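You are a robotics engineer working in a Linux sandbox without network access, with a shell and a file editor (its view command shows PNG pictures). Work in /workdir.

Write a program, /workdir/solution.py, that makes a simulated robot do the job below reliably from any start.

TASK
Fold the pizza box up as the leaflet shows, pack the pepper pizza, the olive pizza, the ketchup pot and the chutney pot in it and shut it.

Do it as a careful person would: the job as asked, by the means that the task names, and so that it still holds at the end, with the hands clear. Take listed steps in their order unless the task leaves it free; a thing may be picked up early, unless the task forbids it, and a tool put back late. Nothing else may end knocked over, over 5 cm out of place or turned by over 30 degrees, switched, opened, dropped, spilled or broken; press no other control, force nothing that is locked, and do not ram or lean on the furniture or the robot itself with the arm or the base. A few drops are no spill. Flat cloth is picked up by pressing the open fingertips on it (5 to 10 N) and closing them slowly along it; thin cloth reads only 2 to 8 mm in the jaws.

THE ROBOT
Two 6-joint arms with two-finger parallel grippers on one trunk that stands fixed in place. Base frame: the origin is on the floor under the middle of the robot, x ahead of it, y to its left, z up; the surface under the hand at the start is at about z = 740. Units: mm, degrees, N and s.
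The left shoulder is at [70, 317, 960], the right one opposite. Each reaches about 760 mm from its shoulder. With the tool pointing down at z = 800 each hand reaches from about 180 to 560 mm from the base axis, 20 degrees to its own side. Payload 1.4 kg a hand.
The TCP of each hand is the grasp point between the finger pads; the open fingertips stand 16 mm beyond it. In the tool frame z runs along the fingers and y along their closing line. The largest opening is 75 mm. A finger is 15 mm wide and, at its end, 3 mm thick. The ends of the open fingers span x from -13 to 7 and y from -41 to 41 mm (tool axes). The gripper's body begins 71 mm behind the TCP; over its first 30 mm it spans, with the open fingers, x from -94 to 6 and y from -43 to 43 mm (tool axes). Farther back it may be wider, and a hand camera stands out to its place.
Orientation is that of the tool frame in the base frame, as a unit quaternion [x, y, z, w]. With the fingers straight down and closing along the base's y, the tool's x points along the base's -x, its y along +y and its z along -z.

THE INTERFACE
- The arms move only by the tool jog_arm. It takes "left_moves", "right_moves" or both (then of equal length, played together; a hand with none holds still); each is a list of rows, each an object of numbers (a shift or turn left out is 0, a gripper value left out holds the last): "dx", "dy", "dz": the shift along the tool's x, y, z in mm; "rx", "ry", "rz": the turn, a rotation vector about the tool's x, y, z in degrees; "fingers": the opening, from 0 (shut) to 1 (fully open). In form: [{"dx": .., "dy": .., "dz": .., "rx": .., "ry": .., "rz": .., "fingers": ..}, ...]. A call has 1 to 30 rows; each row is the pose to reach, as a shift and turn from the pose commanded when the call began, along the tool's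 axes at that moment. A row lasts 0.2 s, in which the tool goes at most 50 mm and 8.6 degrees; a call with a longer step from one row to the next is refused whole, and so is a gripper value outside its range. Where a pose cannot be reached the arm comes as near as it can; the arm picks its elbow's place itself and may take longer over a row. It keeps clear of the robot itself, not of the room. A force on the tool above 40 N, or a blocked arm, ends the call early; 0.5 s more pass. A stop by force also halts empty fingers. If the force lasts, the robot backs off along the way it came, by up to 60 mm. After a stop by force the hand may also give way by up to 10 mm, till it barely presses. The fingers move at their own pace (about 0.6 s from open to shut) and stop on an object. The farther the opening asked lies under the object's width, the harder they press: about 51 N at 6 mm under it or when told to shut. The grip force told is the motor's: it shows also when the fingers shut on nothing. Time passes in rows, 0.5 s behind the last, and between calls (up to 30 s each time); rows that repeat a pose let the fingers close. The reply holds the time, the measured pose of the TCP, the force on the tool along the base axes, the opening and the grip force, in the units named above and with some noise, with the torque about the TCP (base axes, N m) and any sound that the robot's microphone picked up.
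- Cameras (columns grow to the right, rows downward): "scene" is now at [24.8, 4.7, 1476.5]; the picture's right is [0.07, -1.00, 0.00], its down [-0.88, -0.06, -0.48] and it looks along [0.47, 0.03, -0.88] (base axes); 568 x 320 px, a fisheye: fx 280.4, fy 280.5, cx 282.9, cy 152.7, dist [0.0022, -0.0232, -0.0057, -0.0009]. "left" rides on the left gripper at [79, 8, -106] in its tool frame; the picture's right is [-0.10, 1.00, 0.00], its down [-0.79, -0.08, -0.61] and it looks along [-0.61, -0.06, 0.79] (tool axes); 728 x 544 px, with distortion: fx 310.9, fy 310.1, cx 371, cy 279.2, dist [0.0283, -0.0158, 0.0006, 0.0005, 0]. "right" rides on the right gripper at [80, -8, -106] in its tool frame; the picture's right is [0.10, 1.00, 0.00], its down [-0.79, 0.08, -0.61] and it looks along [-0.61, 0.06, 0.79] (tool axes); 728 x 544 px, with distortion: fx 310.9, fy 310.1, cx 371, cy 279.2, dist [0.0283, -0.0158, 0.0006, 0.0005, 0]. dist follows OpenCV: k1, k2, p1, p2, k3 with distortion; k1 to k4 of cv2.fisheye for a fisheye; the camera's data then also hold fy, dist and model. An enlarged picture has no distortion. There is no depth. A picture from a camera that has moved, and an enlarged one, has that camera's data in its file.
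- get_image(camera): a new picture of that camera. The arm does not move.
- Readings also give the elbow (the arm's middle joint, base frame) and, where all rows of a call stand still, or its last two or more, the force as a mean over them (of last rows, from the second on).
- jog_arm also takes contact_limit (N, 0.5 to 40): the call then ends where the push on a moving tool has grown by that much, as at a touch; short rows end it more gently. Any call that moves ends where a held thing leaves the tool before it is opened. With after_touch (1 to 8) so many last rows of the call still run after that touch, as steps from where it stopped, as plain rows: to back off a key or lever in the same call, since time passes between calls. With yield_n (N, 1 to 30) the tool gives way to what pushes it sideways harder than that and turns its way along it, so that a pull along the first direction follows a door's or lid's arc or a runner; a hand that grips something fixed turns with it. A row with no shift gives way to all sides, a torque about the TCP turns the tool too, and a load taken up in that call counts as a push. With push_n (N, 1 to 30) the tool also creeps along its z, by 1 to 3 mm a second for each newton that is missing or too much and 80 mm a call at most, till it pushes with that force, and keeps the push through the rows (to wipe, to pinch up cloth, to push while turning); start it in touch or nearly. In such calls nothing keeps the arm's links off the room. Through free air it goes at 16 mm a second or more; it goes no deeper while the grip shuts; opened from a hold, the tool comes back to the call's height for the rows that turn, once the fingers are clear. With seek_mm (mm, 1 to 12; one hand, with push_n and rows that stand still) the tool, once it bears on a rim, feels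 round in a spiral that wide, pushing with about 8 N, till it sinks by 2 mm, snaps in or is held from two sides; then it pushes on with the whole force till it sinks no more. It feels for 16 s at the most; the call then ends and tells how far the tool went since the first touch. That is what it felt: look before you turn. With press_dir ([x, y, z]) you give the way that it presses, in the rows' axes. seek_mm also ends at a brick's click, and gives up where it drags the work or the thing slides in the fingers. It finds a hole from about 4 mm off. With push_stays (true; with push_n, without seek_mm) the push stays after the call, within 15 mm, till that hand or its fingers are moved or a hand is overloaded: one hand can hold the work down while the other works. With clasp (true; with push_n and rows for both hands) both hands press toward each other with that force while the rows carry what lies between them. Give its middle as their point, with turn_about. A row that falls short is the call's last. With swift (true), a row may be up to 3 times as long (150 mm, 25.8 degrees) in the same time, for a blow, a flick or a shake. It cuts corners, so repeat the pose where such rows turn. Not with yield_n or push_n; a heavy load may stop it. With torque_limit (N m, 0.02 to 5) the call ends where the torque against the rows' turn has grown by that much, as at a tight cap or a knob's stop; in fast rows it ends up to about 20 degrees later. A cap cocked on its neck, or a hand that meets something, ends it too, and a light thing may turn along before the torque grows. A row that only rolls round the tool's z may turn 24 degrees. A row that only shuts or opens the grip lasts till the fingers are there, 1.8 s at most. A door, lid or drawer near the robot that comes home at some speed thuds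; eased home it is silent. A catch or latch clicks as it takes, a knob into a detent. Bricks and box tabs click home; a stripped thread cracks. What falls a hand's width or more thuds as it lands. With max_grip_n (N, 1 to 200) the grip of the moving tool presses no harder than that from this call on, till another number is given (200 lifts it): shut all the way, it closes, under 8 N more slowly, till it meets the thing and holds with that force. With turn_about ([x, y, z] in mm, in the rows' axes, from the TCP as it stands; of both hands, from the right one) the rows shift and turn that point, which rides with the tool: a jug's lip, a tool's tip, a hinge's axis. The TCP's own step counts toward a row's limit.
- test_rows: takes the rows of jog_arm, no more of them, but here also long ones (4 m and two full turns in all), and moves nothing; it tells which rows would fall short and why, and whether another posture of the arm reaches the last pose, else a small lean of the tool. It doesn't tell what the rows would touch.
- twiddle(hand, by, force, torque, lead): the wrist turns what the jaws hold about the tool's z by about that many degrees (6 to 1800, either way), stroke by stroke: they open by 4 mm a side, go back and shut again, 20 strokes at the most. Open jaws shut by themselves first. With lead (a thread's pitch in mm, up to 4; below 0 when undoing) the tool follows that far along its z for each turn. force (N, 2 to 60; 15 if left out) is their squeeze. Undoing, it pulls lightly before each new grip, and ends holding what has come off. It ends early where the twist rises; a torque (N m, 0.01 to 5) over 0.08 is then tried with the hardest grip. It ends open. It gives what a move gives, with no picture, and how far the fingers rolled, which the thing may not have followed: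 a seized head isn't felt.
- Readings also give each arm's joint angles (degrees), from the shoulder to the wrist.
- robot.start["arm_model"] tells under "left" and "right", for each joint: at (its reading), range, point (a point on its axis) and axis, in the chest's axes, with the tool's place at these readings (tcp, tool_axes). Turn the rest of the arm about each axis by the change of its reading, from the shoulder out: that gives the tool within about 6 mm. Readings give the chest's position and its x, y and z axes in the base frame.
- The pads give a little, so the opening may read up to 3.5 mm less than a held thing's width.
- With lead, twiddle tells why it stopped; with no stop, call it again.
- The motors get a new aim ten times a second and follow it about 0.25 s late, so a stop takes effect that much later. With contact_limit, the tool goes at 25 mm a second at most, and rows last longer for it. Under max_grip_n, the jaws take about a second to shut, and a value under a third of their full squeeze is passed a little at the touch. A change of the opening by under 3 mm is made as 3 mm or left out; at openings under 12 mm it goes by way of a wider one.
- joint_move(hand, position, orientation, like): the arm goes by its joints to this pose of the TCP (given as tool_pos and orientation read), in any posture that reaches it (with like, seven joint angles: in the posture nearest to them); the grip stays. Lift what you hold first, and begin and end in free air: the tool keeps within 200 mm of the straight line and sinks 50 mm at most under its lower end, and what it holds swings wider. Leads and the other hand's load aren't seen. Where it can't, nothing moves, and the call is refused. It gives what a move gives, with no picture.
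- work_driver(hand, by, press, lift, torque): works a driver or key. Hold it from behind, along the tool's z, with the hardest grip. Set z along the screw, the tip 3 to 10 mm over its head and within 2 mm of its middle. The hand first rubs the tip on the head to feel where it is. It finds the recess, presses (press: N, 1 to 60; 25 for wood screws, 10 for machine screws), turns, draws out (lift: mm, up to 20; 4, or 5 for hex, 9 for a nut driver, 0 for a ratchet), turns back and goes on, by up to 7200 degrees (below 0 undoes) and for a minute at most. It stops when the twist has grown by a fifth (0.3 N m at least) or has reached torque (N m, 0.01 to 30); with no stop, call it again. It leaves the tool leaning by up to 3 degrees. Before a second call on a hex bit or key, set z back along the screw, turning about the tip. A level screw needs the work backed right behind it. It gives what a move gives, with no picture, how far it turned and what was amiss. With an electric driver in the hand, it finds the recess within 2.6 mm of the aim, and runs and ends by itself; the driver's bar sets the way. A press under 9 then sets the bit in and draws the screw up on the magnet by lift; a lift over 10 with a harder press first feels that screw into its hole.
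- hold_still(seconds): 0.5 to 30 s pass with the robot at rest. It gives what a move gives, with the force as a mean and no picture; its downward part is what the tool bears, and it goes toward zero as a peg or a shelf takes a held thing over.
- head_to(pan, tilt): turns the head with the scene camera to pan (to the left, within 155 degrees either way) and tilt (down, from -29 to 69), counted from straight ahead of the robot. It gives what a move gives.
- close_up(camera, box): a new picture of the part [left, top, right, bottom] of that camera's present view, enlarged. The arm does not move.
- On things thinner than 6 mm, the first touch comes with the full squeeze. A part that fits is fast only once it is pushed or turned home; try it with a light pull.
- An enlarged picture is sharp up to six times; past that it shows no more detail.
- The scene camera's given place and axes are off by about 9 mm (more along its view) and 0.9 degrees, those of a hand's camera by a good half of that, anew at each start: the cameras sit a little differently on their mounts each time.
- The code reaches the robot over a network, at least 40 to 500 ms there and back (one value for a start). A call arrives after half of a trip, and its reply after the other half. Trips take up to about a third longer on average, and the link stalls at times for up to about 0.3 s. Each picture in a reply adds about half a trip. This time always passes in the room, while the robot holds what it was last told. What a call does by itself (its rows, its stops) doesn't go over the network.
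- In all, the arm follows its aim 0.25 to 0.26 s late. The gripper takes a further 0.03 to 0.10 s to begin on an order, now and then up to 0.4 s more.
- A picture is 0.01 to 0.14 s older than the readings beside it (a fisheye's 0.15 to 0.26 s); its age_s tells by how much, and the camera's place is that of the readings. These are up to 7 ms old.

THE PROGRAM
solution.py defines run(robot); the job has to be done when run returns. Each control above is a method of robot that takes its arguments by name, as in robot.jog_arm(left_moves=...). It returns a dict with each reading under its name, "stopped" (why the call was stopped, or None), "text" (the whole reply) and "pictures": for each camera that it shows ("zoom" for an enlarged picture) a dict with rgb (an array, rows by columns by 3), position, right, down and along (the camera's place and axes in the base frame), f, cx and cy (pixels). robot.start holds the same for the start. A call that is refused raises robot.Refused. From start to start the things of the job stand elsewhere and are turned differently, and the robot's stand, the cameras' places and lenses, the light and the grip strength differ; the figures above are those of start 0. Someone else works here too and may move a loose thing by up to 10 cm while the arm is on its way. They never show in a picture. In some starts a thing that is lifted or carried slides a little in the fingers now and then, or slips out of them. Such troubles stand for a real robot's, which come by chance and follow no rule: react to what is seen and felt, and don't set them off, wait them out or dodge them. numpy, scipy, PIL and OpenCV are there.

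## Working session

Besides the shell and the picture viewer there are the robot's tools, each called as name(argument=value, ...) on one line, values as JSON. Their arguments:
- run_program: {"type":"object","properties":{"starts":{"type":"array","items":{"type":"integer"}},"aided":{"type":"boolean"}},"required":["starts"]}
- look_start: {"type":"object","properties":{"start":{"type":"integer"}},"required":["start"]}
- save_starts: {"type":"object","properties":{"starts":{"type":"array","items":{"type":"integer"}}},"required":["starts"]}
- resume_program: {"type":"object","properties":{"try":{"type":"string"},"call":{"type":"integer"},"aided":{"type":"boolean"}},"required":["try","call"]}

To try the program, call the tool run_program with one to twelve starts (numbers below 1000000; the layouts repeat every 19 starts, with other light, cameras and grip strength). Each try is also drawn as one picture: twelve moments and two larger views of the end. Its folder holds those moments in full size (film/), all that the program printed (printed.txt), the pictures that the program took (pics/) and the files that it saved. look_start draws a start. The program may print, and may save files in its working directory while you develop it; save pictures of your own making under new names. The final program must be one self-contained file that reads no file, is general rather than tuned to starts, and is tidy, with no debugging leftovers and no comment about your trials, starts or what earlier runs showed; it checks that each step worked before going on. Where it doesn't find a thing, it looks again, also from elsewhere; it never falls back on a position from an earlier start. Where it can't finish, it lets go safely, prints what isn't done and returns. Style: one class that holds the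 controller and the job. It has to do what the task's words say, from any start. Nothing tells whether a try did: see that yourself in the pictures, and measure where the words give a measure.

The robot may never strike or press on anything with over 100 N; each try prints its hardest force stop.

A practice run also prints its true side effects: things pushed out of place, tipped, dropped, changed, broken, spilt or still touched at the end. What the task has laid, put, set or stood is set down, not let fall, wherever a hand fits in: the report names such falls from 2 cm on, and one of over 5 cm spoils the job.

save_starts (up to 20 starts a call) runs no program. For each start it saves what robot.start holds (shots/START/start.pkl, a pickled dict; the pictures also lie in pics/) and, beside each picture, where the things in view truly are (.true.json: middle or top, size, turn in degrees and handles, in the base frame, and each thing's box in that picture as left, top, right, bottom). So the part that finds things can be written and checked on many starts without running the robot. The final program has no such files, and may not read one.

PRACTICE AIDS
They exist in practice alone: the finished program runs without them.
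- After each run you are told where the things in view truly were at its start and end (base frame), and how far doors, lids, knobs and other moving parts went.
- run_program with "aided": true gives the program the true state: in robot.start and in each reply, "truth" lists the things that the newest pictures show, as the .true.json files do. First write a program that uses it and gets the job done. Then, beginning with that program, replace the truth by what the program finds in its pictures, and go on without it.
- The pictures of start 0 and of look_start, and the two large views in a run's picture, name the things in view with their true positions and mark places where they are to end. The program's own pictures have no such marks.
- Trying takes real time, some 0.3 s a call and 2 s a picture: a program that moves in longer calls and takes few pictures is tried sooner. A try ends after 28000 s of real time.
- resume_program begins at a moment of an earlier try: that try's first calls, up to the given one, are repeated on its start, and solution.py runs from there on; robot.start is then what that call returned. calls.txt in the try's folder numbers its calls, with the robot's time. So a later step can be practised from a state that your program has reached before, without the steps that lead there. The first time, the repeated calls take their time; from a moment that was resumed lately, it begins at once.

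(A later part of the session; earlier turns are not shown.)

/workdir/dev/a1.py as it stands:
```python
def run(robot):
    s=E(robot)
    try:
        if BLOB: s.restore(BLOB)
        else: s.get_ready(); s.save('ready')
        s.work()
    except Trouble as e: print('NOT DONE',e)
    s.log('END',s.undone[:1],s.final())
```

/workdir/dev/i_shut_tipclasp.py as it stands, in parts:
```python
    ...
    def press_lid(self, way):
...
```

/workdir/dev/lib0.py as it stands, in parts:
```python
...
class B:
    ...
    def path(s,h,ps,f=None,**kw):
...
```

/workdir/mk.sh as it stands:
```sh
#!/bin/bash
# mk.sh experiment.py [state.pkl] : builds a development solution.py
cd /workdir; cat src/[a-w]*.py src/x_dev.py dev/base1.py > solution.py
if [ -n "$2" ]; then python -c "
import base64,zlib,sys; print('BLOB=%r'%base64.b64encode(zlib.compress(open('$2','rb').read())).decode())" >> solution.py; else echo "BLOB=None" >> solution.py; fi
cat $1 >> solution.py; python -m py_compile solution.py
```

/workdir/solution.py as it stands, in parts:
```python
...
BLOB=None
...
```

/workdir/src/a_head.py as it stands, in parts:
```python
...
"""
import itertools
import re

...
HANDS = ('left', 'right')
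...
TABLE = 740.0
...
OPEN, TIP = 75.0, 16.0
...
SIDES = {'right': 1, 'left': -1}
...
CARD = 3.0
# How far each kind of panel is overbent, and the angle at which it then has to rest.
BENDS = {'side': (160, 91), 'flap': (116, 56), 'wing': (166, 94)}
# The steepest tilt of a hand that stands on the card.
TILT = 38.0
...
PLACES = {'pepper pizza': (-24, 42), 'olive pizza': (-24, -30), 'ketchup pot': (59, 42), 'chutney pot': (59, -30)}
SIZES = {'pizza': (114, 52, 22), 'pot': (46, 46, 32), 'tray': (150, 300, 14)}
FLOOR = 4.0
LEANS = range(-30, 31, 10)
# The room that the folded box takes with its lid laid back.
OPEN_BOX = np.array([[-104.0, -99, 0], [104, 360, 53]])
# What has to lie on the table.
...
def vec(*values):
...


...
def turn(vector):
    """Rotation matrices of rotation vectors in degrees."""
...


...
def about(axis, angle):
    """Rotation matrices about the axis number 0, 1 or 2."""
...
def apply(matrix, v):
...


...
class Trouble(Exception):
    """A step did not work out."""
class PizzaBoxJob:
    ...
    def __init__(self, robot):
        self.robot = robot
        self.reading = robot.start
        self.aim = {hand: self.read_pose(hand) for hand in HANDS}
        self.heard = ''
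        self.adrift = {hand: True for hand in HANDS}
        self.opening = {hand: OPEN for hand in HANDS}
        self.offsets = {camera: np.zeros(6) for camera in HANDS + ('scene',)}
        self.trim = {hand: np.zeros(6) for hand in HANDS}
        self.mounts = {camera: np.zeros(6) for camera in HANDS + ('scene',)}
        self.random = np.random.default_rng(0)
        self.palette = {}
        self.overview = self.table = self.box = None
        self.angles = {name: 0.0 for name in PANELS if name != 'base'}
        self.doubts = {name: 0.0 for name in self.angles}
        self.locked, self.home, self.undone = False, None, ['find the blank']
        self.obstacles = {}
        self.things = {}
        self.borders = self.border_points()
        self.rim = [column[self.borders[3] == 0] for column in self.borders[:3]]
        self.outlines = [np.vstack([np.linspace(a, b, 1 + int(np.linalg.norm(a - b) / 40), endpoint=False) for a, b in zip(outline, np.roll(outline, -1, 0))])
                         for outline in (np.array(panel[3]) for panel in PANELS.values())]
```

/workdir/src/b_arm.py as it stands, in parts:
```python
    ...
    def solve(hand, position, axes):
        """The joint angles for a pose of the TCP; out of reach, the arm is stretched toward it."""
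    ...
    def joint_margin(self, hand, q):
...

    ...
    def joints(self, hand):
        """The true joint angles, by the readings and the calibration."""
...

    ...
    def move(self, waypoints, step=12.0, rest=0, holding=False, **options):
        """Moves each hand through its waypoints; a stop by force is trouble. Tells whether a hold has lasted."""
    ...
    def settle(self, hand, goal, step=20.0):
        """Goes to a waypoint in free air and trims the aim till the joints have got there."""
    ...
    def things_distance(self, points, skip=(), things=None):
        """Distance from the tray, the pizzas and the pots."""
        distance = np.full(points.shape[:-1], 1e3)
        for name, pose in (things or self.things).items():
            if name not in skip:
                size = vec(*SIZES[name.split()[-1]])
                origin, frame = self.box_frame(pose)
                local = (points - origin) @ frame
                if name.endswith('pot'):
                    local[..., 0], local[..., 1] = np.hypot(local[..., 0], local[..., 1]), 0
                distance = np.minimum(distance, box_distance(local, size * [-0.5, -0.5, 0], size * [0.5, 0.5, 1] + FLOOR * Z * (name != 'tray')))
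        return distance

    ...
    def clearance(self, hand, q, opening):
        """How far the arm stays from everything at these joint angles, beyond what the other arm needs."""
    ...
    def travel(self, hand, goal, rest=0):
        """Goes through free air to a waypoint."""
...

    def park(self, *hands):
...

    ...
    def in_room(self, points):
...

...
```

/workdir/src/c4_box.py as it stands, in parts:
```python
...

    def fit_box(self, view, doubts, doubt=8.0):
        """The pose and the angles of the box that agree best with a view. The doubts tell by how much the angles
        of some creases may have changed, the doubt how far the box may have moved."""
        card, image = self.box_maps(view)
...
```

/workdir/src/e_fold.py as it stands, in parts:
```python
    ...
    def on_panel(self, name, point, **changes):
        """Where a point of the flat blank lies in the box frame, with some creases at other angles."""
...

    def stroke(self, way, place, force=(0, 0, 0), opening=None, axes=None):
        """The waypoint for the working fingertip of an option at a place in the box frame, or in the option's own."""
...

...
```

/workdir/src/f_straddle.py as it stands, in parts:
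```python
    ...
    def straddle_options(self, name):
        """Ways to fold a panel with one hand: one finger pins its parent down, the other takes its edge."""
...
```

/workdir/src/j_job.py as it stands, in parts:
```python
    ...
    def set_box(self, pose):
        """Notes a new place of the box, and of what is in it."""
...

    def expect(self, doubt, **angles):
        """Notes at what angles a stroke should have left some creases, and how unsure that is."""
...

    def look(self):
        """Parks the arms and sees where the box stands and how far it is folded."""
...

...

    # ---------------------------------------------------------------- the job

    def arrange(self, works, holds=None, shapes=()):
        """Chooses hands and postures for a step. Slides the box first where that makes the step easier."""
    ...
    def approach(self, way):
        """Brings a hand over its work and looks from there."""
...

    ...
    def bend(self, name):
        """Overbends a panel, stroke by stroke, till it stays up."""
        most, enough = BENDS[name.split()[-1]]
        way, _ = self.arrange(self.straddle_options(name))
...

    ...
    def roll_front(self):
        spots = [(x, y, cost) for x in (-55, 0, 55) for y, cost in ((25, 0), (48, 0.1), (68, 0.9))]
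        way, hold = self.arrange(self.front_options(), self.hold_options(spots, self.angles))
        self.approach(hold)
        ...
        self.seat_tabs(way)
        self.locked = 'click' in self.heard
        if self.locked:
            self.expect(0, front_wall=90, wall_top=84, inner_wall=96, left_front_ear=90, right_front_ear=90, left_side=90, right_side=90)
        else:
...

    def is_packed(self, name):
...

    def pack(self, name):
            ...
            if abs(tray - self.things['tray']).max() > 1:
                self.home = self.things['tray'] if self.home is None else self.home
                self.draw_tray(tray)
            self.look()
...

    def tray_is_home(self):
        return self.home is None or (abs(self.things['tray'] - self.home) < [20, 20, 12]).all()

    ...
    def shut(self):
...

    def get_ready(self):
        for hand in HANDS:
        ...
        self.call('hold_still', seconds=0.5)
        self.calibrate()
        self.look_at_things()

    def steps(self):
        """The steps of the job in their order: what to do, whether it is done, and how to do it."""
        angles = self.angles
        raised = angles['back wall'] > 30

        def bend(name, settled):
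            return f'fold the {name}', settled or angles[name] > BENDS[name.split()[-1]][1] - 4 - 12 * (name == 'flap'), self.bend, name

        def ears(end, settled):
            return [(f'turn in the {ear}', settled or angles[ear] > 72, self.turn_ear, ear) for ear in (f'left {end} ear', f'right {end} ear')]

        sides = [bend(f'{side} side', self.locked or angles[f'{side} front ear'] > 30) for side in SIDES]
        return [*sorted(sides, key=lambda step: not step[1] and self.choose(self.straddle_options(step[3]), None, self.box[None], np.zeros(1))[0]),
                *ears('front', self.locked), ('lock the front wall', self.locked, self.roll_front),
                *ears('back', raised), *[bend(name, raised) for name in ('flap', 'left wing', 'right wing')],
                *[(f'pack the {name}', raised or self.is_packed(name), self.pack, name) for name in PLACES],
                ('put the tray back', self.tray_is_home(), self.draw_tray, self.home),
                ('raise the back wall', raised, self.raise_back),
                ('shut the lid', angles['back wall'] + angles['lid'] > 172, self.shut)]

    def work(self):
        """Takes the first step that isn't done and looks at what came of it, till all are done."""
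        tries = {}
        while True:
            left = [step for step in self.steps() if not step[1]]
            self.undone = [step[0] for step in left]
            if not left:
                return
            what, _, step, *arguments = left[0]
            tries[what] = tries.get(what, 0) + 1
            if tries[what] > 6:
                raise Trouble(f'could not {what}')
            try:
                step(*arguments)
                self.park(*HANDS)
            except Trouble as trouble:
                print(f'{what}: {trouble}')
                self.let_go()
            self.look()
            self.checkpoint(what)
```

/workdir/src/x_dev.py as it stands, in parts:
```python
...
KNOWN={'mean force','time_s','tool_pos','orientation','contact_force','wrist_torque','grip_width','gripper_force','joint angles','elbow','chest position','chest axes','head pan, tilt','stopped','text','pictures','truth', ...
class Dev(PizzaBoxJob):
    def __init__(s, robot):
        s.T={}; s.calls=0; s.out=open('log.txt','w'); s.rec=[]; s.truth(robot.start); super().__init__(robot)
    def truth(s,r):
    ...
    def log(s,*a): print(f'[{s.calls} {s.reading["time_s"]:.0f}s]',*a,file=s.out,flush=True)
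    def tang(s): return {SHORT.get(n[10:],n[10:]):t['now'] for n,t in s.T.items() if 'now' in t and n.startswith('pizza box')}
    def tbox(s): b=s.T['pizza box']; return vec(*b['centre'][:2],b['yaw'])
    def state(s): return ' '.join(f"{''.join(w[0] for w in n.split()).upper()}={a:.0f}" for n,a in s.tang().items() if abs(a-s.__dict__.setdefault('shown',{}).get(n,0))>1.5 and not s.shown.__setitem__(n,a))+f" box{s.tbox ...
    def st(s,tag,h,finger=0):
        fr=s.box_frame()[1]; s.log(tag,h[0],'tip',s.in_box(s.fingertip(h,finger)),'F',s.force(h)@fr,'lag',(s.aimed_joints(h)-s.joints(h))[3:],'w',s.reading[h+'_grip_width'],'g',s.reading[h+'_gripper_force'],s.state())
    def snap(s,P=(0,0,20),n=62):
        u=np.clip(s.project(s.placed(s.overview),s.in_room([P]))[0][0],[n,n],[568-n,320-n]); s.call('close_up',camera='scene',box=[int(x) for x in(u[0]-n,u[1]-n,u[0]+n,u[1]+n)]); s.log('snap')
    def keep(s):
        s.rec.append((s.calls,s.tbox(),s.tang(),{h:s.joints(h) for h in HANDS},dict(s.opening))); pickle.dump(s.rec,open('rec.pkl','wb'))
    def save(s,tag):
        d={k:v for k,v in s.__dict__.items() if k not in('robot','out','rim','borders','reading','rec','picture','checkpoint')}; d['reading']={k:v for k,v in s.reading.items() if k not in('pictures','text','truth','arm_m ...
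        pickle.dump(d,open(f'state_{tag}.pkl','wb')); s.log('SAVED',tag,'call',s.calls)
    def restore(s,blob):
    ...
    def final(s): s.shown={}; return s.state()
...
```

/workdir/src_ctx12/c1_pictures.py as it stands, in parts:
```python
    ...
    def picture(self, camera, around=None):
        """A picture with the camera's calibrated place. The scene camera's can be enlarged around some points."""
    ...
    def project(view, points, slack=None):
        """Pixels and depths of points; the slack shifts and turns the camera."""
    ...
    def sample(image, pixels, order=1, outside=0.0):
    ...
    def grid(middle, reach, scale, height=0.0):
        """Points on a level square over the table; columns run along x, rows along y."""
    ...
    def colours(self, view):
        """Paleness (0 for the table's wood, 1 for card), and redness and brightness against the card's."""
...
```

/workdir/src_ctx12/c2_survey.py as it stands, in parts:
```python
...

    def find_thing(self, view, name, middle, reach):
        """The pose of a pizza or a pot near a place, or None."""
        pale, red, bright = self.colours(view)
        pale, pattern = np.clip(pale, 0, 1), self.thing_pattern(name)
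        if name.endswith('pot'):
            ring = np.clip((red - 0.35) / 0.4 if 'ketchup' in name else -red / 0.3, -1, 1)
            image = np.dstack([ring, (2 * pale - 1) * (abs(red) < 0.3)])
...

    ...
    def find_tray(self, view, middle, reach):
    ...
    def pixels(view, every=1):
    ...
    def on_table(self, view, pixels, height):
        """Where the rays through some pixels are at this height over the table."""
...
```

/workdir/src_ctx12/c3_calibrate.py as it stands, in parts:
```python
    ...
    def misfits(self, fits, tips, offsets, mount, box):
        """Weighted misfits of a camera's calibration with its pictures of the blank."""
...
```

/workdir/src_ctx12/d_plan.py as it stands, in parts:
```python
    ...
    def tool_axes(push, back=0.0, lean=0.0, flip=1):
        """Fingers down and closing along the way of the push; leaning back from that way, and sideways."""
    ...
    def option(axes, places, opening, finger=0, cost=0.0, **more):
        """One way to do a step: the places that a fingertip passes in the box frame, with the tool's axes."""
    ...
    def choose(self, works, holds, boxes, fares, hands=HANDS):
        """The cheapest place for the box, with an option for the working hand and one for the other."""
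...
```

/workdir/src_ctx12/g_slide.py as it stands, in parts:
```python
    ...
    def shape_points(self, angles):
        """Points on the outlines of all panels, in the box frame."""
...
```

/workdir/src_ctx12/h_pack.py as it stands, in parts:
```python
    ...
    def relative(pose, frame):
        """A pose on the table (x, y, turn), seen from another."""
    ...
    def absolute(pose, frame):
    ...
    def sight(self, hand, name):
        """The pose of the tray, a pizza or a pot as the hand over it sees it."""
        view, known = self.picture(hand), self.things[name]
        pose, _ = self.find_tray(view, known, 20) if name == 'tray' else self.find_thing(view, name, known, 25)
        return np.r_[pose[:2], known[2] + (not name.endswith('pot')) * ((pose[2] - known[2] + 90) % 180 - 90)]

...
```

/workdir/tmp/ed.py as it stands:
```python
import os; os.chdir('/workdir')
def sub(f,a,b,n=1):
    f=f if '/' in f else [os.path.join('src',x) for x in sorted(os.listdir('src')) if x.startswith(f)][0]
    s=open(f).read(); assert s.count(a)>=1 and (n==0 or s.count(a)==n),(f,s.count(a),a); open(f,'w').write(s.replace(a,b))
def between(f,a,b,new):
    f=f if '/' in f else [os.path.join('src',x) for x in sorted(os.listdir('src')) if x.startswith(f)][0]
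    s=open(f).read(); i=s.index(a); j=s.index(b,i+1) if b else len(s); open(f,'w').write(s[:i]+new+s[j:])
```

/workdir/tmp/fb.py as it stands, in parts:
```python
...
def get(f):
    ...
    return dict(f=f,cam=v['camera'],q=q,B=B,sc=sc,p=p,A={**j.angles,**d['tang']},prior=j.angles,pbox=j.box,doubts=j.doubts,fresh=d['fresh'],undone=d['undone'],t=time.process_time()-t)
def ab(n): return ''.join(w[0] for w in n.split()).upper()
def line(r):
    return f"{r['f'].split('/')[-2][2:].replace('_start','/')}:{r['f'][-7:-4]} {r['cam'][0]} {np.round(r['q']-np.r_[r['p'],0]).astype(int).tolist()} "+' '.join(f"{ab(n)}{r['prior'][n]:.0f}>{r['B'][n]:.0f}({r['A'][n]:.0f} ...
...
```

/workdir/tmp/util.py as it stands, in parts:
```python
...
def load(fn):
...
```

```bash
cd /workdir; cp -r src src_ctx13a; cd tmp; cat > p2.py <<'E'
from ed import *
between('j',"    def look(self):","    # ---------------------------------------------------------------- the job",'''    def search_box(self, view, doubt):
        """Fits the box to a view with all creases in doubt, first widely and then near the best place."""
        known, doubts = (self.box, self.angles), {name: max(value, 15 * (name not in LOCKED or not self.locked)) for name, value in self.doubts.items()}
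        pose, self.angles, _ = self.fit_box(view, doubts, doubt)
        self.box = pose[:3]
        fit = self.fit_box(view, doubts)
        self.box, self.angles = known
        return fit

    def box_fits(self):
        """Fits of the box to ever wider searches, at last from a hand."""
        points = self.in_room(self.shape_points(self.angles))
        for margin, doubt in ((45, 30), (150, 100)):
            view = self.picture('scene', np.vstack([points + margin * shift for shift in (X + Y, -X - Y, X - Y + Z)]))
            if margin < 100:
                yield self.fit_box(view, self.doubts)
            yield self.search_box(view, doubt)
        yield self.search_box(self.look_from_above(self.box), 100)

    def look(self):
        """Parks the arms and sees where the box stands and how far it is folded."""
        self.park(*HANDS)
        fits = []
        for fit in self.box_fits():
            fits.append(fit)
            pose, angles, score = max(fits, key=lambda fit: fit[2])
            if score > 78 - 7 * len(fits):
                break
        else:
            raise Trouble('the box is not to be seen')
        self.angles = angles
        self.set_box(pose)
        self.doubts = {name: min(doubt, 3) for name, doubt in self.doubts.items()}
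        if self.angles['right wing'] > 80 and self.angles['back wall'] < 30:
            self.look_at_things()

    def look_from_above(self, place):
        """A picture of a place on the table from the hand that gets the best view of it."""
        count, views = 2000, []
        axes = turn(self.random.uniform(-45, 45, (count, 3)) * [1, 1, 0]) @ about(2, self.random.uniform(-180, 180, count)) @ np.diag([-1.0, 1, -1])
        away = self.random.uniform(260, 460, count)
        places = vec(*place[:2], TABLE) - apply(axes, vec(80, 0, -106) + away[:, None] * vec(-0.4, 0, 0.92))
        for hand in HANDS:
            q = self.solve(hand, places, axes)
            free = (self.joint_margin(hand, q) > 8) & (self.clearance(hand, q, OPEN) > 60) & (places[:, 2] > TABLE + 130)
            views += [(far - 500 * (tool @ vec(0.4, 0, -0.92))[2], hand, posture) for far, tool, posture in zip(away[free], axes[free], q[free])]
        if not views:
            raise Trouble('no hand can look there')
        _, hand, posture = min(views, key=lambda view: view[0])
        self.travel(hand, np.r_[posture, OPEN], rest=2)
        view = self.picture(hand)
        self.park(hand)
        return view

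    def glance(self, way):
        """Sees the box from the hand that is about to work on it."""
        view = self.picture(way['hand'])
        pose, angles, score = self.fit_box(view, self.doubts)
        if score < 62:
            pose, angles, score = max((pose, angles, score + 4), self.fit_box(view, self.doubts, 35), key=lambda fit: fit[2])
        if score < 48 or (abs(pose[:3] - self.box) > [35, 35, 14]).any():
            raise Trouble('the box is not as it was')
        self.angles.update({name: angles[name] for name, doubt in self.doubts.items() if doubt > 3})
        self.set_box(pose)
        way['frame'] = pose

    def thing_views(self):
        """Ever wider views for the pizzas and the pots, at last from a hand: each with the middle and reach of the search."""
        def around(pose, reach):
            return self.picture('scene', self.grid(pose, reach + 30, reach + 30, 20).reshape(-1, 3)), pose, reach

        tray = self.things['tray']
        view = around(tray, 190)[0]
        pose, score = self.find_tray(view, tray, 120)
        if score < 0.1:
            pose, _ = self.find_tray(self.picture('scene'), tray, 400)
        self.things['tray'] = np.r_[pose[:2], tray[2] + (pose[2] - tray[2] + 90) % 180 - 90]
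        yield [(view, pose, 190), around(self.box, 120)]
        yield [around(middle[:2] + shift, 150) for middle in (pose, self.box) for shift in itertools.product((-140, 140), repeat=2)]
        for middle in (pose, self.box):
            yield [(self.look_from_above(middle), middle, 190)]

    def look_at_things(self):
        """Finds the tray, the pizzas and the pots."""
        found = {}
        for views in self.thing_views():
            for name in PLACES:
                if name not in found:
                    pose, score = max((self.find_thing(view, name, middle, reach, found) for view, middle, reach in views), key=lambda fit: fit[1])
                    found.update({name: pose} if score > LIKENESS else {})
            self.things.update(found)
            if len(found) == len(PLACES):
                return
        raise Trouble(f'not to be seen: {", ".join(name for name in PLACES if name not in found)}')

''')
sub('a_',"FLOOR = 4.0\n","FLOOR = 4.0\n# The least likeness by which a pizza or a pot is known in a picture.\nLIKENESS = 0.3\n")
sub('a_',"# The steepest tilt","# The angles that the front wall holds once its tabs are in their slots.\nLOCKED = {'front wall': 90, 'wall top': 84, 'inner wall': 96, 'left front ear': 90, 'right front ear': 90, 'left side': 90, 'right side': 90}\n# The steepest tilt")
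sub('j',"self.expect(0, front_wall=90, wall_top=84, inner_wall=96, left_front_ear=90, right_front_ear=90, left_side=90, right_side=90)","self.expect(0, **LOCKED)")
sub('c4',"doubts, doubt=8.0)","doubts, doubt=11.0)")
sub('c2','''    def find_thing(self, view, name, middle, reach):
        """The pose of a pizza or a pot near a place, or None."""
        pale, red, bright = self.colours(view)
''','''    def find_thing(self, view, name, middle, reach, others):
        """The likeliest pose of a pizza or a pot near a place but clear of some other things, and the likeness."""
        pale, red, bright = self.colours(view)
        if others:
            red *= self.things_distance(self.on_table(view, self.pixels(view), 19), things=others) > 0
''')
sub('h',"""        pose, _ = self.find_tray(view, known, 20) if name == 'tray' else self.find_thing(view, name, known, 25)
""","""        pose, score = self.find_tray(view, known, 30) if name == 'tray' else self.find_thing(view, name, known, 30, {})
        if score < (0.1 if name == 'tray' else LIKENESS) or abs(pose - known)[:2].max() > 25:
            raise Trouble(f'the {name} is not where it was')
""")
E
python p2.py; cd ..; ./mk.sh dev/a1.py; cd tmp; cat > ft.py <<'E'
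from fb import *
np.set_printoptions(precision=2)
for f in sorted(glob.glob('/workdir/runs/06[56]_*/rec_*.pkl')):
    d=pickle.load(open(f,'rb'))
    if d['kind']=='sight':
        j,v,d=get(f); n=d['name']; k=j.things[n]
        fn=(lambda m,r:j.find_tray(v,m,r)) if n=='tray' else (lambda m,r:j.find_thing(v,n,m,r,{}))
        p,s=fn(k,30); print(f[14:25],n,(p-k)[:2],round(s,2),'elsewhere',[round(fn(k+[a,b,0],30)[1],2) for a,b in((70,0),(-70,0),(0,70),(0,-70),(45,45),(-45,45))])
E
python ft.py
```

```text
065_start0/ tray [1. 8.] 0.13 elsewhere [np.float32(0.07), np.float32(0.11), np.float32(0.06), np.float32(0.06), np.float32(0.07), np.float32(0.06)]
065_start0/ pepper pizza [ 2.1 11.2] 0.57 elsewhere [np.float32(0.21), np.float32(0.07), np.float32(0.27), np.float32(0.11), np.float32(0.21), np.float32(0.34)]
065_start0/ olive pizza [1.4 8.4] 0.76 elsewhere [np.float32(0.35), np.float32(0.05), np.float32(0.17), np.float32(0.12), np.float32(0.19), np.float32(0.43)]
065_start0/ ketchup pot [-0.7  9.8] 0.82 elsewhere [np.float32(0.16), np.float32(-0.09), np.float32(0.2), np.float32(0.16), np.float32(0.2), np.float32(0.01)]
065_start0/ ketchup pot [ 30.8 -29.4] 0.19 elsewhere [np.float32(0.12), np.float32(0.06), np.float32(-0.3), np.float32(0.1), np.float32(-0.22), np.float32(0.08)]
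065_start0/ chutney pot [0. 7.] 0.89 elsewhere [np.float32(0.6), np.float32(0.61), np.float32(0.61), np.float32(0.48), np.float32(0.6), np.float32(0.61)]
065_start0/ tray [ 9. 16.] 0.2 elsewhere [np.float32(0.06), np.float32(0.1), np.float32(0.18), np.float32(0.12), np.float32(0.18), np.float32(0.07)]
065_start8/ tray [  8. -25.] 0.02 elsewhere [np.float32(0.03), np.float32(0.02), np.float32(0.01), np.float32(0.04), np.float32(0.02), np.float32(0.02)]
065_start8/ pepper pizza [2.1 0.7] 0.7 elsewhere [np.float32(0.34), np.float32(0.28), np.float32(0.48), np.float32(0.12), np.float32(0.18), np.float32(0.16)]
065_start8/ olive pizza [-0.7  2.8] 0.64 elsewhere [np.float32(0.33), np.float32(0.26), np.float32(-0.1), np.float32(-0.27), np.float32(0.19), np.float32(0.04)]
065_start8/ ketchup pot [-0.7  4.9] 0.53 elsewhere [np.float32(-0.31), np.float32(0.11), np.float32(0.16), np.float32(0.07), np.float32(-0.07), np.float32(0.16)]
065_start8/ chutney pot [ 28.7 -22.4] 0.63 elsewhere [np.float32(0.63), np.float32(0.12), np.float32(0.63), np.float32(0.63), np.float32(0.63), np.float32(0.64)]
065_start8/ tray [-25. -21.] 0.0 elsewhere [np.float32(0.01), np.float32(0.01), np.float32(0.0), np.float32(0.01), np.float32(0.01), np.float32(0.0)]
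066_start12 tray [-2.  2.] 0.2 elsewhere [np.float32(0.07), np.float32(0.08), np.float32(0.14), np.float32(0.11), np.float32(0.11), np.float32(0.17)]
066_start12 pepper pizza [2.8 1.4] 0.6 elsewhere [np.float32(0.37), np.float32(0.17), np.float32(0.23), np.float32(0.1), np.float32(0.2), np.float32(0.09)]
066_start12 olive pizza [0.  2.1] 0.73 elsewhere [np.float32(0.4), np.float32(0.3), np.float32(-0.06), np.float32(-0.13), np.float32(0.36), np.float32(0.07)]
066_start12 ketchup pot [-0.7  2.8] 0.84 elsewhere [np.float32(-0.56), np.float32(0.19), np.float32(0.26), np.float32(0.19), np.float32(-0.22), np.float32(0.25)]
066_start12 chutney pot [-2.8  2.8] 0.94 elsewhere [np.float32(0.62), np.float32(0.46), np.float32(0.64), np.float32(0.62), np.float32(0.63), np.float32(0.66)]
066_start12 tray [-3.  2.] 0.26 elsewhere [np.float32(0.07), np.float32(0.07), np.float32(0.18), np.float32(0.16), np.float32(0.08), np.float32(0.16)]
066_start12 olive pizza [-2.1  2.1] 0.72 elsewhere [np.float32(0.16), np.float32(0.28), np.float32(-0.07), np.float32(0.54), np.float32(0.13), np.float32(0.1)]
```

```bash
cd /workdir/tmp; cat > ft2.py <<'E'
from fb import *
np.set_printoptions(precision=2)
for f in sorted(glob.glob('/workdir/runs/06[56]_*/rec_*.pkl')):
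    d=pickle.load(open(f,'rb'))
    if d['kind']=='sight' and 'pot' in d['name']:
        j,v,d=get(f); n=d['name']; k=j.things[n]; p,s=j.find_thing(v,n,k,30,{}); pale,red,br=j.colours(v)
        a=np.linspace(0,6.28,40); print(f[14:25],n,round(s,2),[ (r,np.median(j.sample(red,j.project(v,np.c_[p[0]+r*np.cos(a),p[1]+r*np.sin(a),a*0+773])[0])).round(2)) for r in(5,14,18,20,22,24)])
E
python ft2.py | sed 's/np.float32//g'; ls ../runs/072_start5/pics | head -50 | tr '\n' ' '
```

```text
065_start0/ ketchup pot 0.82 [(5, (0.04)), (14, (0.03)), (18, (0.17)), (20, (1.07)), (22, (1.06)), (24, (0.35))]
065_start0/ ketchup pot 0.19 [(5, (-0.0)), (14, (0.0)), (18, (0.0)), (20, (0.01)), (22, (0.02)), (24, (0.02))]
065_start0/ chutney pot 0.89 [(5, (-0.07)), (14, (0.02)), (18, (-0.07)), (20, (-0.55)), (22, (-0.53)), (24, (-0.15))]
065_start8/ ketchup pot 0.53 [(5, (0.02)), (14, (0.01)), (18, (0.32)), (20, (1.02)), (22, (0.82)), (24, (0.09))]
065_start8/ chutney pot 0.63 [(5, (-0.04)), (14, (-0.04)), (18, (-0.04)), (20, (-0.04)), (22, (-0.04)), (24, (-0.04))]
066_start12 ketchup pot 0.84 [(5, (0.03)), (14, (0.03)), (18, (0.23)), (20, (0.96)), (22, (0.88)), (24, (0.31))]
066_start12 chutney pot 0.94 [(5, (-0.08)), (14, (0.01)), (18, (-0.13)), (20, (-0.55)), (22, (-0.47)), (24, (-0.15))]
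000_left.json 000_left.png 000_right.json 000_right.png 000_scene.json 000_scene.png 006_scene.json 006_scene.png 007_zoom.json 007_zoom.png 011_right.json 011_right.png 013_right.json 013_right.png 016_right.json 016_right.png 018_right.json 018_right.png 021_right.json 021_right.png 023_right.json 023_right.png 030_left.json 030_left.png 033_left.json 033_left.png 035_left.json 035_left.png 038_left.json 038_left.png 040_left.json 040_left.png 043_left.json 043_left.png 046_zoom.json 046_zoom.png 047_zoom.json 047_zoom.png 050_right.json 050_right.png 062_right.json 062_right.png 079_right.json 079_right.png 091_right.json 091_right.png 109_right.json 109_right.png 129_right.json 129_right.png 
```

```bash
cd /workdir/tmp; cat > p3.py <<'E'
from ed import *
sub('c2',"else -red / 0.3, -1, 1)","else (-red - 0.14) / 0.2, -1, 1)")
sub('h',"""self.find_tray(view, known, 30) if name == 'tray' else self.find_thing(view, name, known, 30, {})""","""self.find_tray(view, known, 50) if name == 'tray' else self.find_thing(view, name, known, 60, others)""")
sub('h',"""        view, known = self.picture(hand), self.things[name]
""","""        view, known = self.picture(hand), self.things[name]
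        others = {other: self.things[other] for other in PLACES if other != name}
""")
sub('c2',"""        if others:
            red *= self.things_distance(self.on_table(view, self.pixels(view), 19), things=others) > 0
""","""        red *= self.things_distance(self.on_table(view, self.pixels(view), 19), things=others) > -8
""")
sub('b',"for name, pose in (things or self.things).items():","for name, pose in (self.things if things is None else things).items():")
# the job
between('j',"    def steps(self):",None,'''    def steps(self):
        """The steps of the job in their order: what to do, whether it is done, and how to do it."""
        angles = self.angles
        raised, swing = angles['back wall'] > 30, angles['back wall'] + angles['lid']

        def bend(name, settled):
            what = f'fold the {name}'
            return what, settled or angles[name] > BENDS[name.split()[-1]][2] - 2 * max(self.tries[what] - 1, 0), self.bend, name

        def ears(end, settled):
            return [(f'turn in the {ear}', settled or angles[ear] > 72, self.turn_ear, ear) for ear in (f'left {end} ear', f'right {end} ear')]

        sides = [bend(f'{side} side', self.locked or angles[f'{side} front ear'] > 30) for side in SIDES]
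        if not any(step[1] for step in sides):
            sides.sort(key=lambda step: self.choose(self.straddle_options(step[3]), None, self.box[None], np.zeros(1))[0])
        return [*sides, *ears('front', self.locked), ('lock the front wall', self.locked, self.roll_front),
                *ears('back', raised), *[bend(name, raised) for name in ('flap', 'left wing', 'right wing')],
                *[(f'pack the {name}', raised or self.is_packed(name), self.pack, name) for name in PLACES],
                ('put the tray back', self.tray_is_home(), self.draw_tray, self.home),
                ('raise the back wall', raised, self.raise_back),
                ('shut the lid', swing > 160, self.shut),
                ('press the lid home', swing > 177 - 2 * self.tries['press the lid home'], self.press_lid)]

    def work(self):
        """Looks, takes the first step that isn't done and looks again, till all are done."""
        while True:
            what = 'see the box'
            try:
                self.look()
                self.checkpoint(what)
                left = [step for step in self.steps() if not step[1]]
                self.undone = [step[0] for step in left]
                if not left:
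                    return
                what, _, step, *arguments = left[0]
                if self.tries[what] < TRIES:
                    step(*arguments)
            except Trouble as trouble:
                print(f'{what}: {trouble}')
                self.let_go()
            self.tries[what] += 1
            if self.tries[what] > TRIES:
                return

    def do_job(self):
        try:
            self.get_ready()
            self.work()
        except (Trouble, self.robot.Refused) as trouble:
            print(trouble)
            self.let_go()
        print('Not done: ' + '; '.join(self.undone) if self.undone else 'The box is folded, packed and shut.')
''')
sub('a_',"BENDS = {'side': (160, 91), 'flap': (116, 56), 'wing': (166, 94)}","BENDS = {'side': (160, 90, 87), 'flap': (116, 54, 42), 'wing': (166, 94, 91)}")
sub('a_',"# How far each kind of panel is overbent, and the angle at which it then has to rest.","# How far each kind of panel is overbent, the angle at which it should then rest, and the least that will do.")
sub('j',"most, enough = BENDS[name.split()[-1]]","most, enough, _ = BENDS[name.split()[-1]]")
sub('a_',"FLOOR = 4.0\n","FLOOR = 4.0\nTRIES = 7\n")
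sub('a_',"import itertools\n","import collections\nimport itertools\n")
sub('a_',"        self.obstacles = {}\n","        self.tries = collections.Counter()\n        self.obstacles = {}\n")
sub('j',"""                self.home = self.things['tray'] if self.home is None else self.home
""","")
sub('j',"return self.home is None or (abs(self.things['tray'] - self.home) < [20, 20, 12]).all()","return (abs(self.things['tray'] - self.home) < [22, 22, 12]).all()")
sub('j',"""        self.calibrate()
        self.look_at_things()
""","""        self.calibrate()
        self.look_at_things()
        self.home = self.things['tray']
""")
sub('j',"""    def get_ready(self):""","""    def press_lid(self):
        \"\"\"Presses the tucked lid down on the walls.\"\"\"
        spots = [self.on_panel('lid', (x, 290, 0)) for x in (-40, 0, 40)]
        options = [self.option(about(2, roll) @ self.tool_axes(Y, 0, lean), [spot + 60 * Z, spot], 0, cost=(lean / 40) ** 2 + abs(spot[0]) / 80, spot=spot)
                   for spot, roll, lean in itertools.product(spots, range(0, 360, 45), (-25, 0, 25))]
        way, _ = self.arrange(options)
        self.approach(way)
        hand, spot = way['hand'], way['spot']
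        self.settle(hand, self.stroke(way, spot + 14 * Z))
        self.move({hand: [self.stroke(way, vec(*spot[:2], 53), -force * Z) for force in (0, 5, 9)]}, 4, rest=5)
        self.st('pressed', hand)
        self.move({hand: [self.stroke(way, spot + height * Z) for height in (0, 60)]}, 12)
        self.expect(8, lid=self.angles['lid'], back_wall=self.angles['back wall'])

    def get_ready(self):""")
sub('j',"""        self.locked = 'click' in self.heard
        if self.locked:""","""        self.locked = 'click' in self.heard or standing and self.tries['lock the front wall'] > 2
        if self.locked:""")
sub('j',"""        spots = [(x, y, cost) for x in (-55, 0, 55) for y, cost in ((25, 0), (48, 0.1), (68, 0.9))]
""","""        standing = self.angles['front wall'] > 84
        spots = [(x, y, cost) for x in (-55, 0, 55) for y, cost in ((25, 0), (48, 0.1), (68, 0.9))]
""")
E
python p3.py; cd ..; cat > dev/base1.py <<'E'
class E(Dev):
    """aided runs log the truth beside what the program sees (USE=2), or let it stand in (USE=0); views are recorded"""
    USE=2; zero=None; last='ready'
    def fake(s): return type(s.robot).__name__=='Fake'
    def aided(s): return 'pizza box' in s.T
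    def note(s,tag,*a):
        def f(x):
            if isinstance(x,dict): return x['hand'][0]+str({k:(np.round(v,1).tolist() if k=='spot' else v) for k,v in x.items() if k in('flip','lean','x','most','askew','back','spot','side')})
            return np.round(x,2) if x is not None else ''
        s.log(tag,s.undone[0],*map(f,a),'box',s.box,'cpu',round(time.process_time()))
    def checkpoint(s,what):
        what=s.undone[0]; s.log('LOOKED',what,s.final(),'SEEN',' '.join(f"{ab(n)}{a:.0f}" for n,a in s.angles.items() if abs(a)>3)); s.save(str(s.calls)+'_'+what.replace(' ','_'))
    def let_go(s):
        import sys; s.log('TROUBLE',repr(sys.exc_info()[1])); super().let_go()
    def mapped(s,n):
        t=s.T[n]; p=s.absolute(s.relative(vec(*t['centre'][:2],t['yaw']),s.zero[0]),s.zero[1]); return p
    def calibrate(s):
        fits,tips=super().calibrate()
        if s.aided(): s.zero=(s.tbox(),s.box.copy())
        s.log('calibrated',s.box-s.tbox(),{c:(len(f),tips.get(c) is not None,round(abs(s.misfits(f,tips.get(c),s.offsets[c],s.mounts[c],s.box))[12:].max(),1)) for c,f in fits.items()})
    def view_of(s,camera,raw):
        v=super().view_of(camera,raw); v['call']=s.calls; return v
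    def record(s,kind,view,**k):
        if s.fake(): return
        s.recs=getattr(s,'recs',0)+1
        st={a:getattr(s,a) for a in('box','angles','doubts','things','obstacles','table','palette','opening','offsets','mounts','locked')}
        png=cv2.imencode('.png',view['rgb'])[1]
        pickle.dump(dict(kind=kind,undone=s.undone[0],view={a:b for a,b in view.items() if a!='rgb'},png=png,state=st,q={h:s.joints(h) for h in HANDS},fresh=s.fresh,
            tbox=s.mapped('pizza box') if s.aided() else s.box,tang=s.tang(),tthings={n:s.mapped(n) for n in list(PLACES)+['serving tray'] if n in s.T},**k),open(f'rec_{s.calls:04d}_{s.recs:03d}.pkl','wb'))
    def peek(s,h): pass
    def fit_box(s,view,doubts,doubt=11.):
        if s.fake(): return np.r_[s.box[:3],0],dict(s.angles),90
        if view.get('recorded') is None: s.record('box',view,doubt=doubt); view['recorded']=s.recs
        q,B,sc=super().fit_box(view,doubts,doubt)
        if not s.aided(): s.log('fit',view['recorded'],view['camera'],doubt,q-np.r_[s.box,0],{ab(n):round(B[n]) for n in B if doubts[n]>3},round(sc)); return q,B,sc
        p=s.mapped('pizza box'); p[2]=s.box[2]+(p[2]-s.box[2]+180)%360-180
        A={**s.angles,**{n:a for n,a in s.tang().items() if n in s.fresh}}
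        bad={ab(n):(round(A[n]),round(B[n])) for n in A if n in s.fresh and doubts[n]>3 and abs(A[n]-B[n])>9}
        miss=bad or (abs(q[:3]-p)>[10,10,4]).any(); s.log('MISS' if miss else 'fit',view['recorded'],view['camera'],doubt,q-np.r_[p,0],{ab(n):round(B[n]-A[n]) for n in A if doubts[n]>3},bad,round(sc))
        return (np.r_[p,0],A,90) if s.USE==0 else (q,B,sc)
    def find_thing(s,view,n,*a):
        p,sc=super().find_thing(view,n,*a)
        if view.get('recorded') is None: s.record('thing',view,name=n,args=a); view['recorded']=s.recs
        if sc>.2: s.log('thing',view['recorded'],view['camera'],n,round(float(sc),2),(p-s.mapped(n))[:2] if n in s.T else p)
        return p,sc
    def find_tray(s,view,*a):
        p,sc=super().find_tray(view,*a); s.log('tray seen',view['camera'],round(float(sc),2),(p-s.mapped('serving tray'))[:2] if 'serving tray' in s.T and s.zero else p); return p,sc
    def sight(s,h,n): return s.things[n] if s.fake() else super().sight(h,n)
    def look_at_things(s):
        if not(s.fake() and len(s.things)>1): super().look_at_things()
E
cat > dev/a1.py <<'E'
def run(robot):
    s=E(robot)
    if BLOB: s.restore(BLOB); s.get_ready=lambda:None
    s.do_job()
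    s.log('END',s.undone[:1],s.final())
E
python - <<'E'
import sys; sys.path.insert(0,'tmp')
from ed import *
sub('x_',"class Dev(","def ab(n): return ''.join(w[0] for w in n.split()).upper()\nclass Dev(")
sub('x_',"def tbox(s): b=s.T['pizza box']; return vec(*b['centre'][:2],b['yaw'])","def tbox(s): b=s.T.get('pizza box'); return vec(*b['centre'][:2],b['yaw']) if b else s.box")
sub('x_',"if s.T['pizza box']['tilt'] else","if s.T.get('pizza box',{}).get('tilt') else")
sub('x_',"'rec','picture','checkpoint')","'rec','picture','checkpoint','get_ready')")
sub('x_',"    def snap(s,P=(0,0,20),n=62):\n","    def snap(s,P=(0,0,20),n=62):\n        if not s.SNAP: return\n")
sub('x_',"class Dev(PizzaBoxJob):\n","class Dev(PizzaBoxJob):\n    SNAP=True\n")
E
./mk.sh dev/a1.py; cat tmp/fake.py; cat dev/u1.py dev/e1.py dev/e2.py
```

```text
"""kinematic stand-in for the robot: catches code errors and planning failures. Layouts with survey pictures only."""
import sys,pickle,json,numpy as np,importlib.util,os,glob
from util import load
from scipy.spatial.transform import Rotation as Rot
sp=importlib.util.spec_from_file_location('sol','/workdir/solution.py'); sol=importlib.util.module_from_spec(sp); sp.loader.exec_module(sol)
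class Fake:
    Refused=Exception
    def __init__(s,st):
        s.d=[d for d in sorted(glob.glob('/workdir/runs/0[6-9][4-9]_start*')) if int(d.split('start')[1])%19==st][0]
        s.start=pickle.load(open(f'/workdir/shots/{st}/start.pkl','rb')); s.start['truth']=json.load(open(f'/workdir/shots/{st}/pics/000_scene.true.json'))['things']
        s.r={k:v for k,v in s.start.items() if k not in('pictures','truth')}; s.r['stopped']=None
        s.p={h:(np.array(s.r[h+'_tool_pos']),Rot.from_quat(s.r[h+'_orientation']).as_matrix()) for h in('left','right')}
    def jog_arm(s,left_moves=None,right_moves=None,**kw):
        s.g=kw.get('max_grip_n',getattr(s,'g',0)); s.r=dict(s.r); s.r['heard']='click' if kw.get('max_grip_n')==4 else ''
        for h,m in(('left',left_moves),('right',right_moves)):
            if not m: continue
            assert len(m)<=30; p0,R0=s.p[h]; lp,lR=p0,R0
            for r in m:
                p=p0+R0@[r['dx'],r['dy'],r['dz']]; R=R0@Rot.from_rotvec([r['rx'],r['ry'],r['rz']],degrees=True).as_matrix()
                assert np.linalg.norm(p-lp)<50 and np.degrees(Rot.from_matrix(lR.T@R).magnitude())<8.6; lp,lR=p,R
            s.p[h]=p,R; s.r[h+'_tool_pos']=p.tolist(); s.r[h+'_orientation']=Rot.from_matrix(R).as_quat().tolist(); s.r[h+'_gripper_force']=10*(m[-1]['fingers']<.99); s.r[h+'_grip_width']=m[-1]['fingers']*75 or (48 if s.g in(3,6) else 2.5); n=len(m)
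        s.r['time_s']+=.7+.2*n; return s.r
    def get_image(s,camera): return {'pictures':dict(s.start['pictures'],scene=load(sorted(glob.glob(s.d+'/pics/*_scene.png'))[1]))}
    def close_up(s,**k): return {'pictures':{'zoom':load(s.d+'/pics/014_zoom.png' if '064' in s.d else sorted(glob.glob(s.d+'/pics/*_zoom.png'))[0])}}
    def joint_move(s,hand,position,orientation,**k): s.p[hand]=np.array(position),Rot.from_quat(orientation).as_matrix(); return s.r
    def head_to(s,**k): return s.r
    def hold_still(s,**k): return s.r
def cal(s):
    f=s.find_blank(); s.box=s.tbox(); s.box[2]%=360; o,a=s.box_frame(); s.mounts['scene']=np.r_[o+a@f[1]-f[0]['given'][0],sol.turn_vector(a@f[2]@f[0]['given'][1].T)]; s.survey(); s.zero=(s.box,s.box)
    for n in sol.PLACES: s.things[n]=s.mapped(n)
if __name__=='__main__':
    sol.E.calibrate=cal; sol.E.save=lambda s,t,f=sol.E.save:f(s,t.split('_',1)[-1]); sol.E.st=lambda *a:0
    for st in sys.argv[1:]:
        os.makedirs(f'/workdir/tmp/fk/{st}',exist_ok=True); os.chdir(f'/workdir/tmp/fk/{st}'); os.system('rm -f *.pkl')
        f=Fake(int(st))
        if sol.BLOB:
            import zlib,base64; d=pickle.loads(zlib.decompress(base64.b64decode(sol.BLOB))); f.r=dict(d['reading']); f.p=dict(d['aim'])
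        print('==',st,flush=True); so=sys.stdout; sys.stdout=open("out.txt","w"); sol.run(f); sys.stdout=so; os.system("grep -c '] slide' log.txt | tr '\\n' ' '; grep '] plan' log.txt | sed -E 's/.*plan [a-z ]+ ([0-9.inf]+) ([lr]).*/\\1\\2/' | tr '\\n' ' '; grep -o 'cpu [0-9]*$' log.txt | tail -1; tail -1 log.txt | cut -c1-60")
def run(robot):
    s=E(robot); cp=s.checkpoint
    def stop(what):
        cp(what)
        if UNTIL(s,what): raise SystemExit
    try:
        if BLOB: s.restore(BLOB)
        else: s.get_ready(); s.save('ready')
        s.checkpoint=stop; s.work()
    except Trouble as e: print('NOT DONE',e)
    except SystemExit: pass
    s.log('END',s.undone[:1],s.final())
def run(robot):
    s=E(robot); cp=s.checkpoint
    def stop(what):
        cp(what)
        if UNTIL(s,what): raise SystemExit
    try:
        if BLOB: s.restore(BLOB)
        else: s.get_ready(); s.save('ready')
        s.checkpoint=stop; s.work()
    except Trouble as e: print('NOT DONE',e)
    except SystemExit: pass
    s.log('END',s.undone[:1],s.final())
UNTIL=lambda s,w:'lock' in w and (s.locked or s.__dict__.setdefault('nl',[]).append(1) or len(s.nl)>2)
def run(robot):
    s=E(robot); cp=s.checkpoint
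    def stop(what):
        cp(what)
        if UNTIL(s,what): raise SystemExit
    try:
        if BLOB: s.restore(BLOB)
        else: s.get_ready(); s.save('ready')
        s.checkpoint=stop; s.work()
    except Trouble as e: print('NOT DONE',e)
    except SystemExit: pass
    s.log('END',s.undone[:1],s.final())
UNTIL=lambda s,w:True
```

```bash
cd /workdir/tmp; ls -d ../runs/07[12]*; sed -i "s#runs/0\[6-9\]\[4-9\]_start\*#runs/07[12]_start*#; s/kw.get('max_grip_n')==4/kw.get('max_grip_n')==5/" fake.py; (timeout 500 python fake.py 10 > f10.txt 2>&1 &) ; timeout 500 python fake.py 7; sleep 5; cat f10.txt; cat fk/7/out.txt fk/10/out.txt
```

```text
../runs/071_start10
../runs/071_start2
../runs/071_start5
../runs/071_start7
../runs/071_start9
../runs/072_start10
../runs/072_start5
../runs/072_start7
../runs/072_start9
== 7
4 0.0r 0.0r 0.81l 0.73l 1.44l 1.43r 0.59r 0.0r 0.29r 0.0r 0.45r 0.78l 0.67l 0.17l 0.14r 2.31l cpu 47
[636 1102s] END []  box[ 432. -180.  141.]
== 10
The box is folded, packed and shut.
```

```bash
cd /workdir; ./mk.sh dev/a1.py
```

```text
(no output)
```

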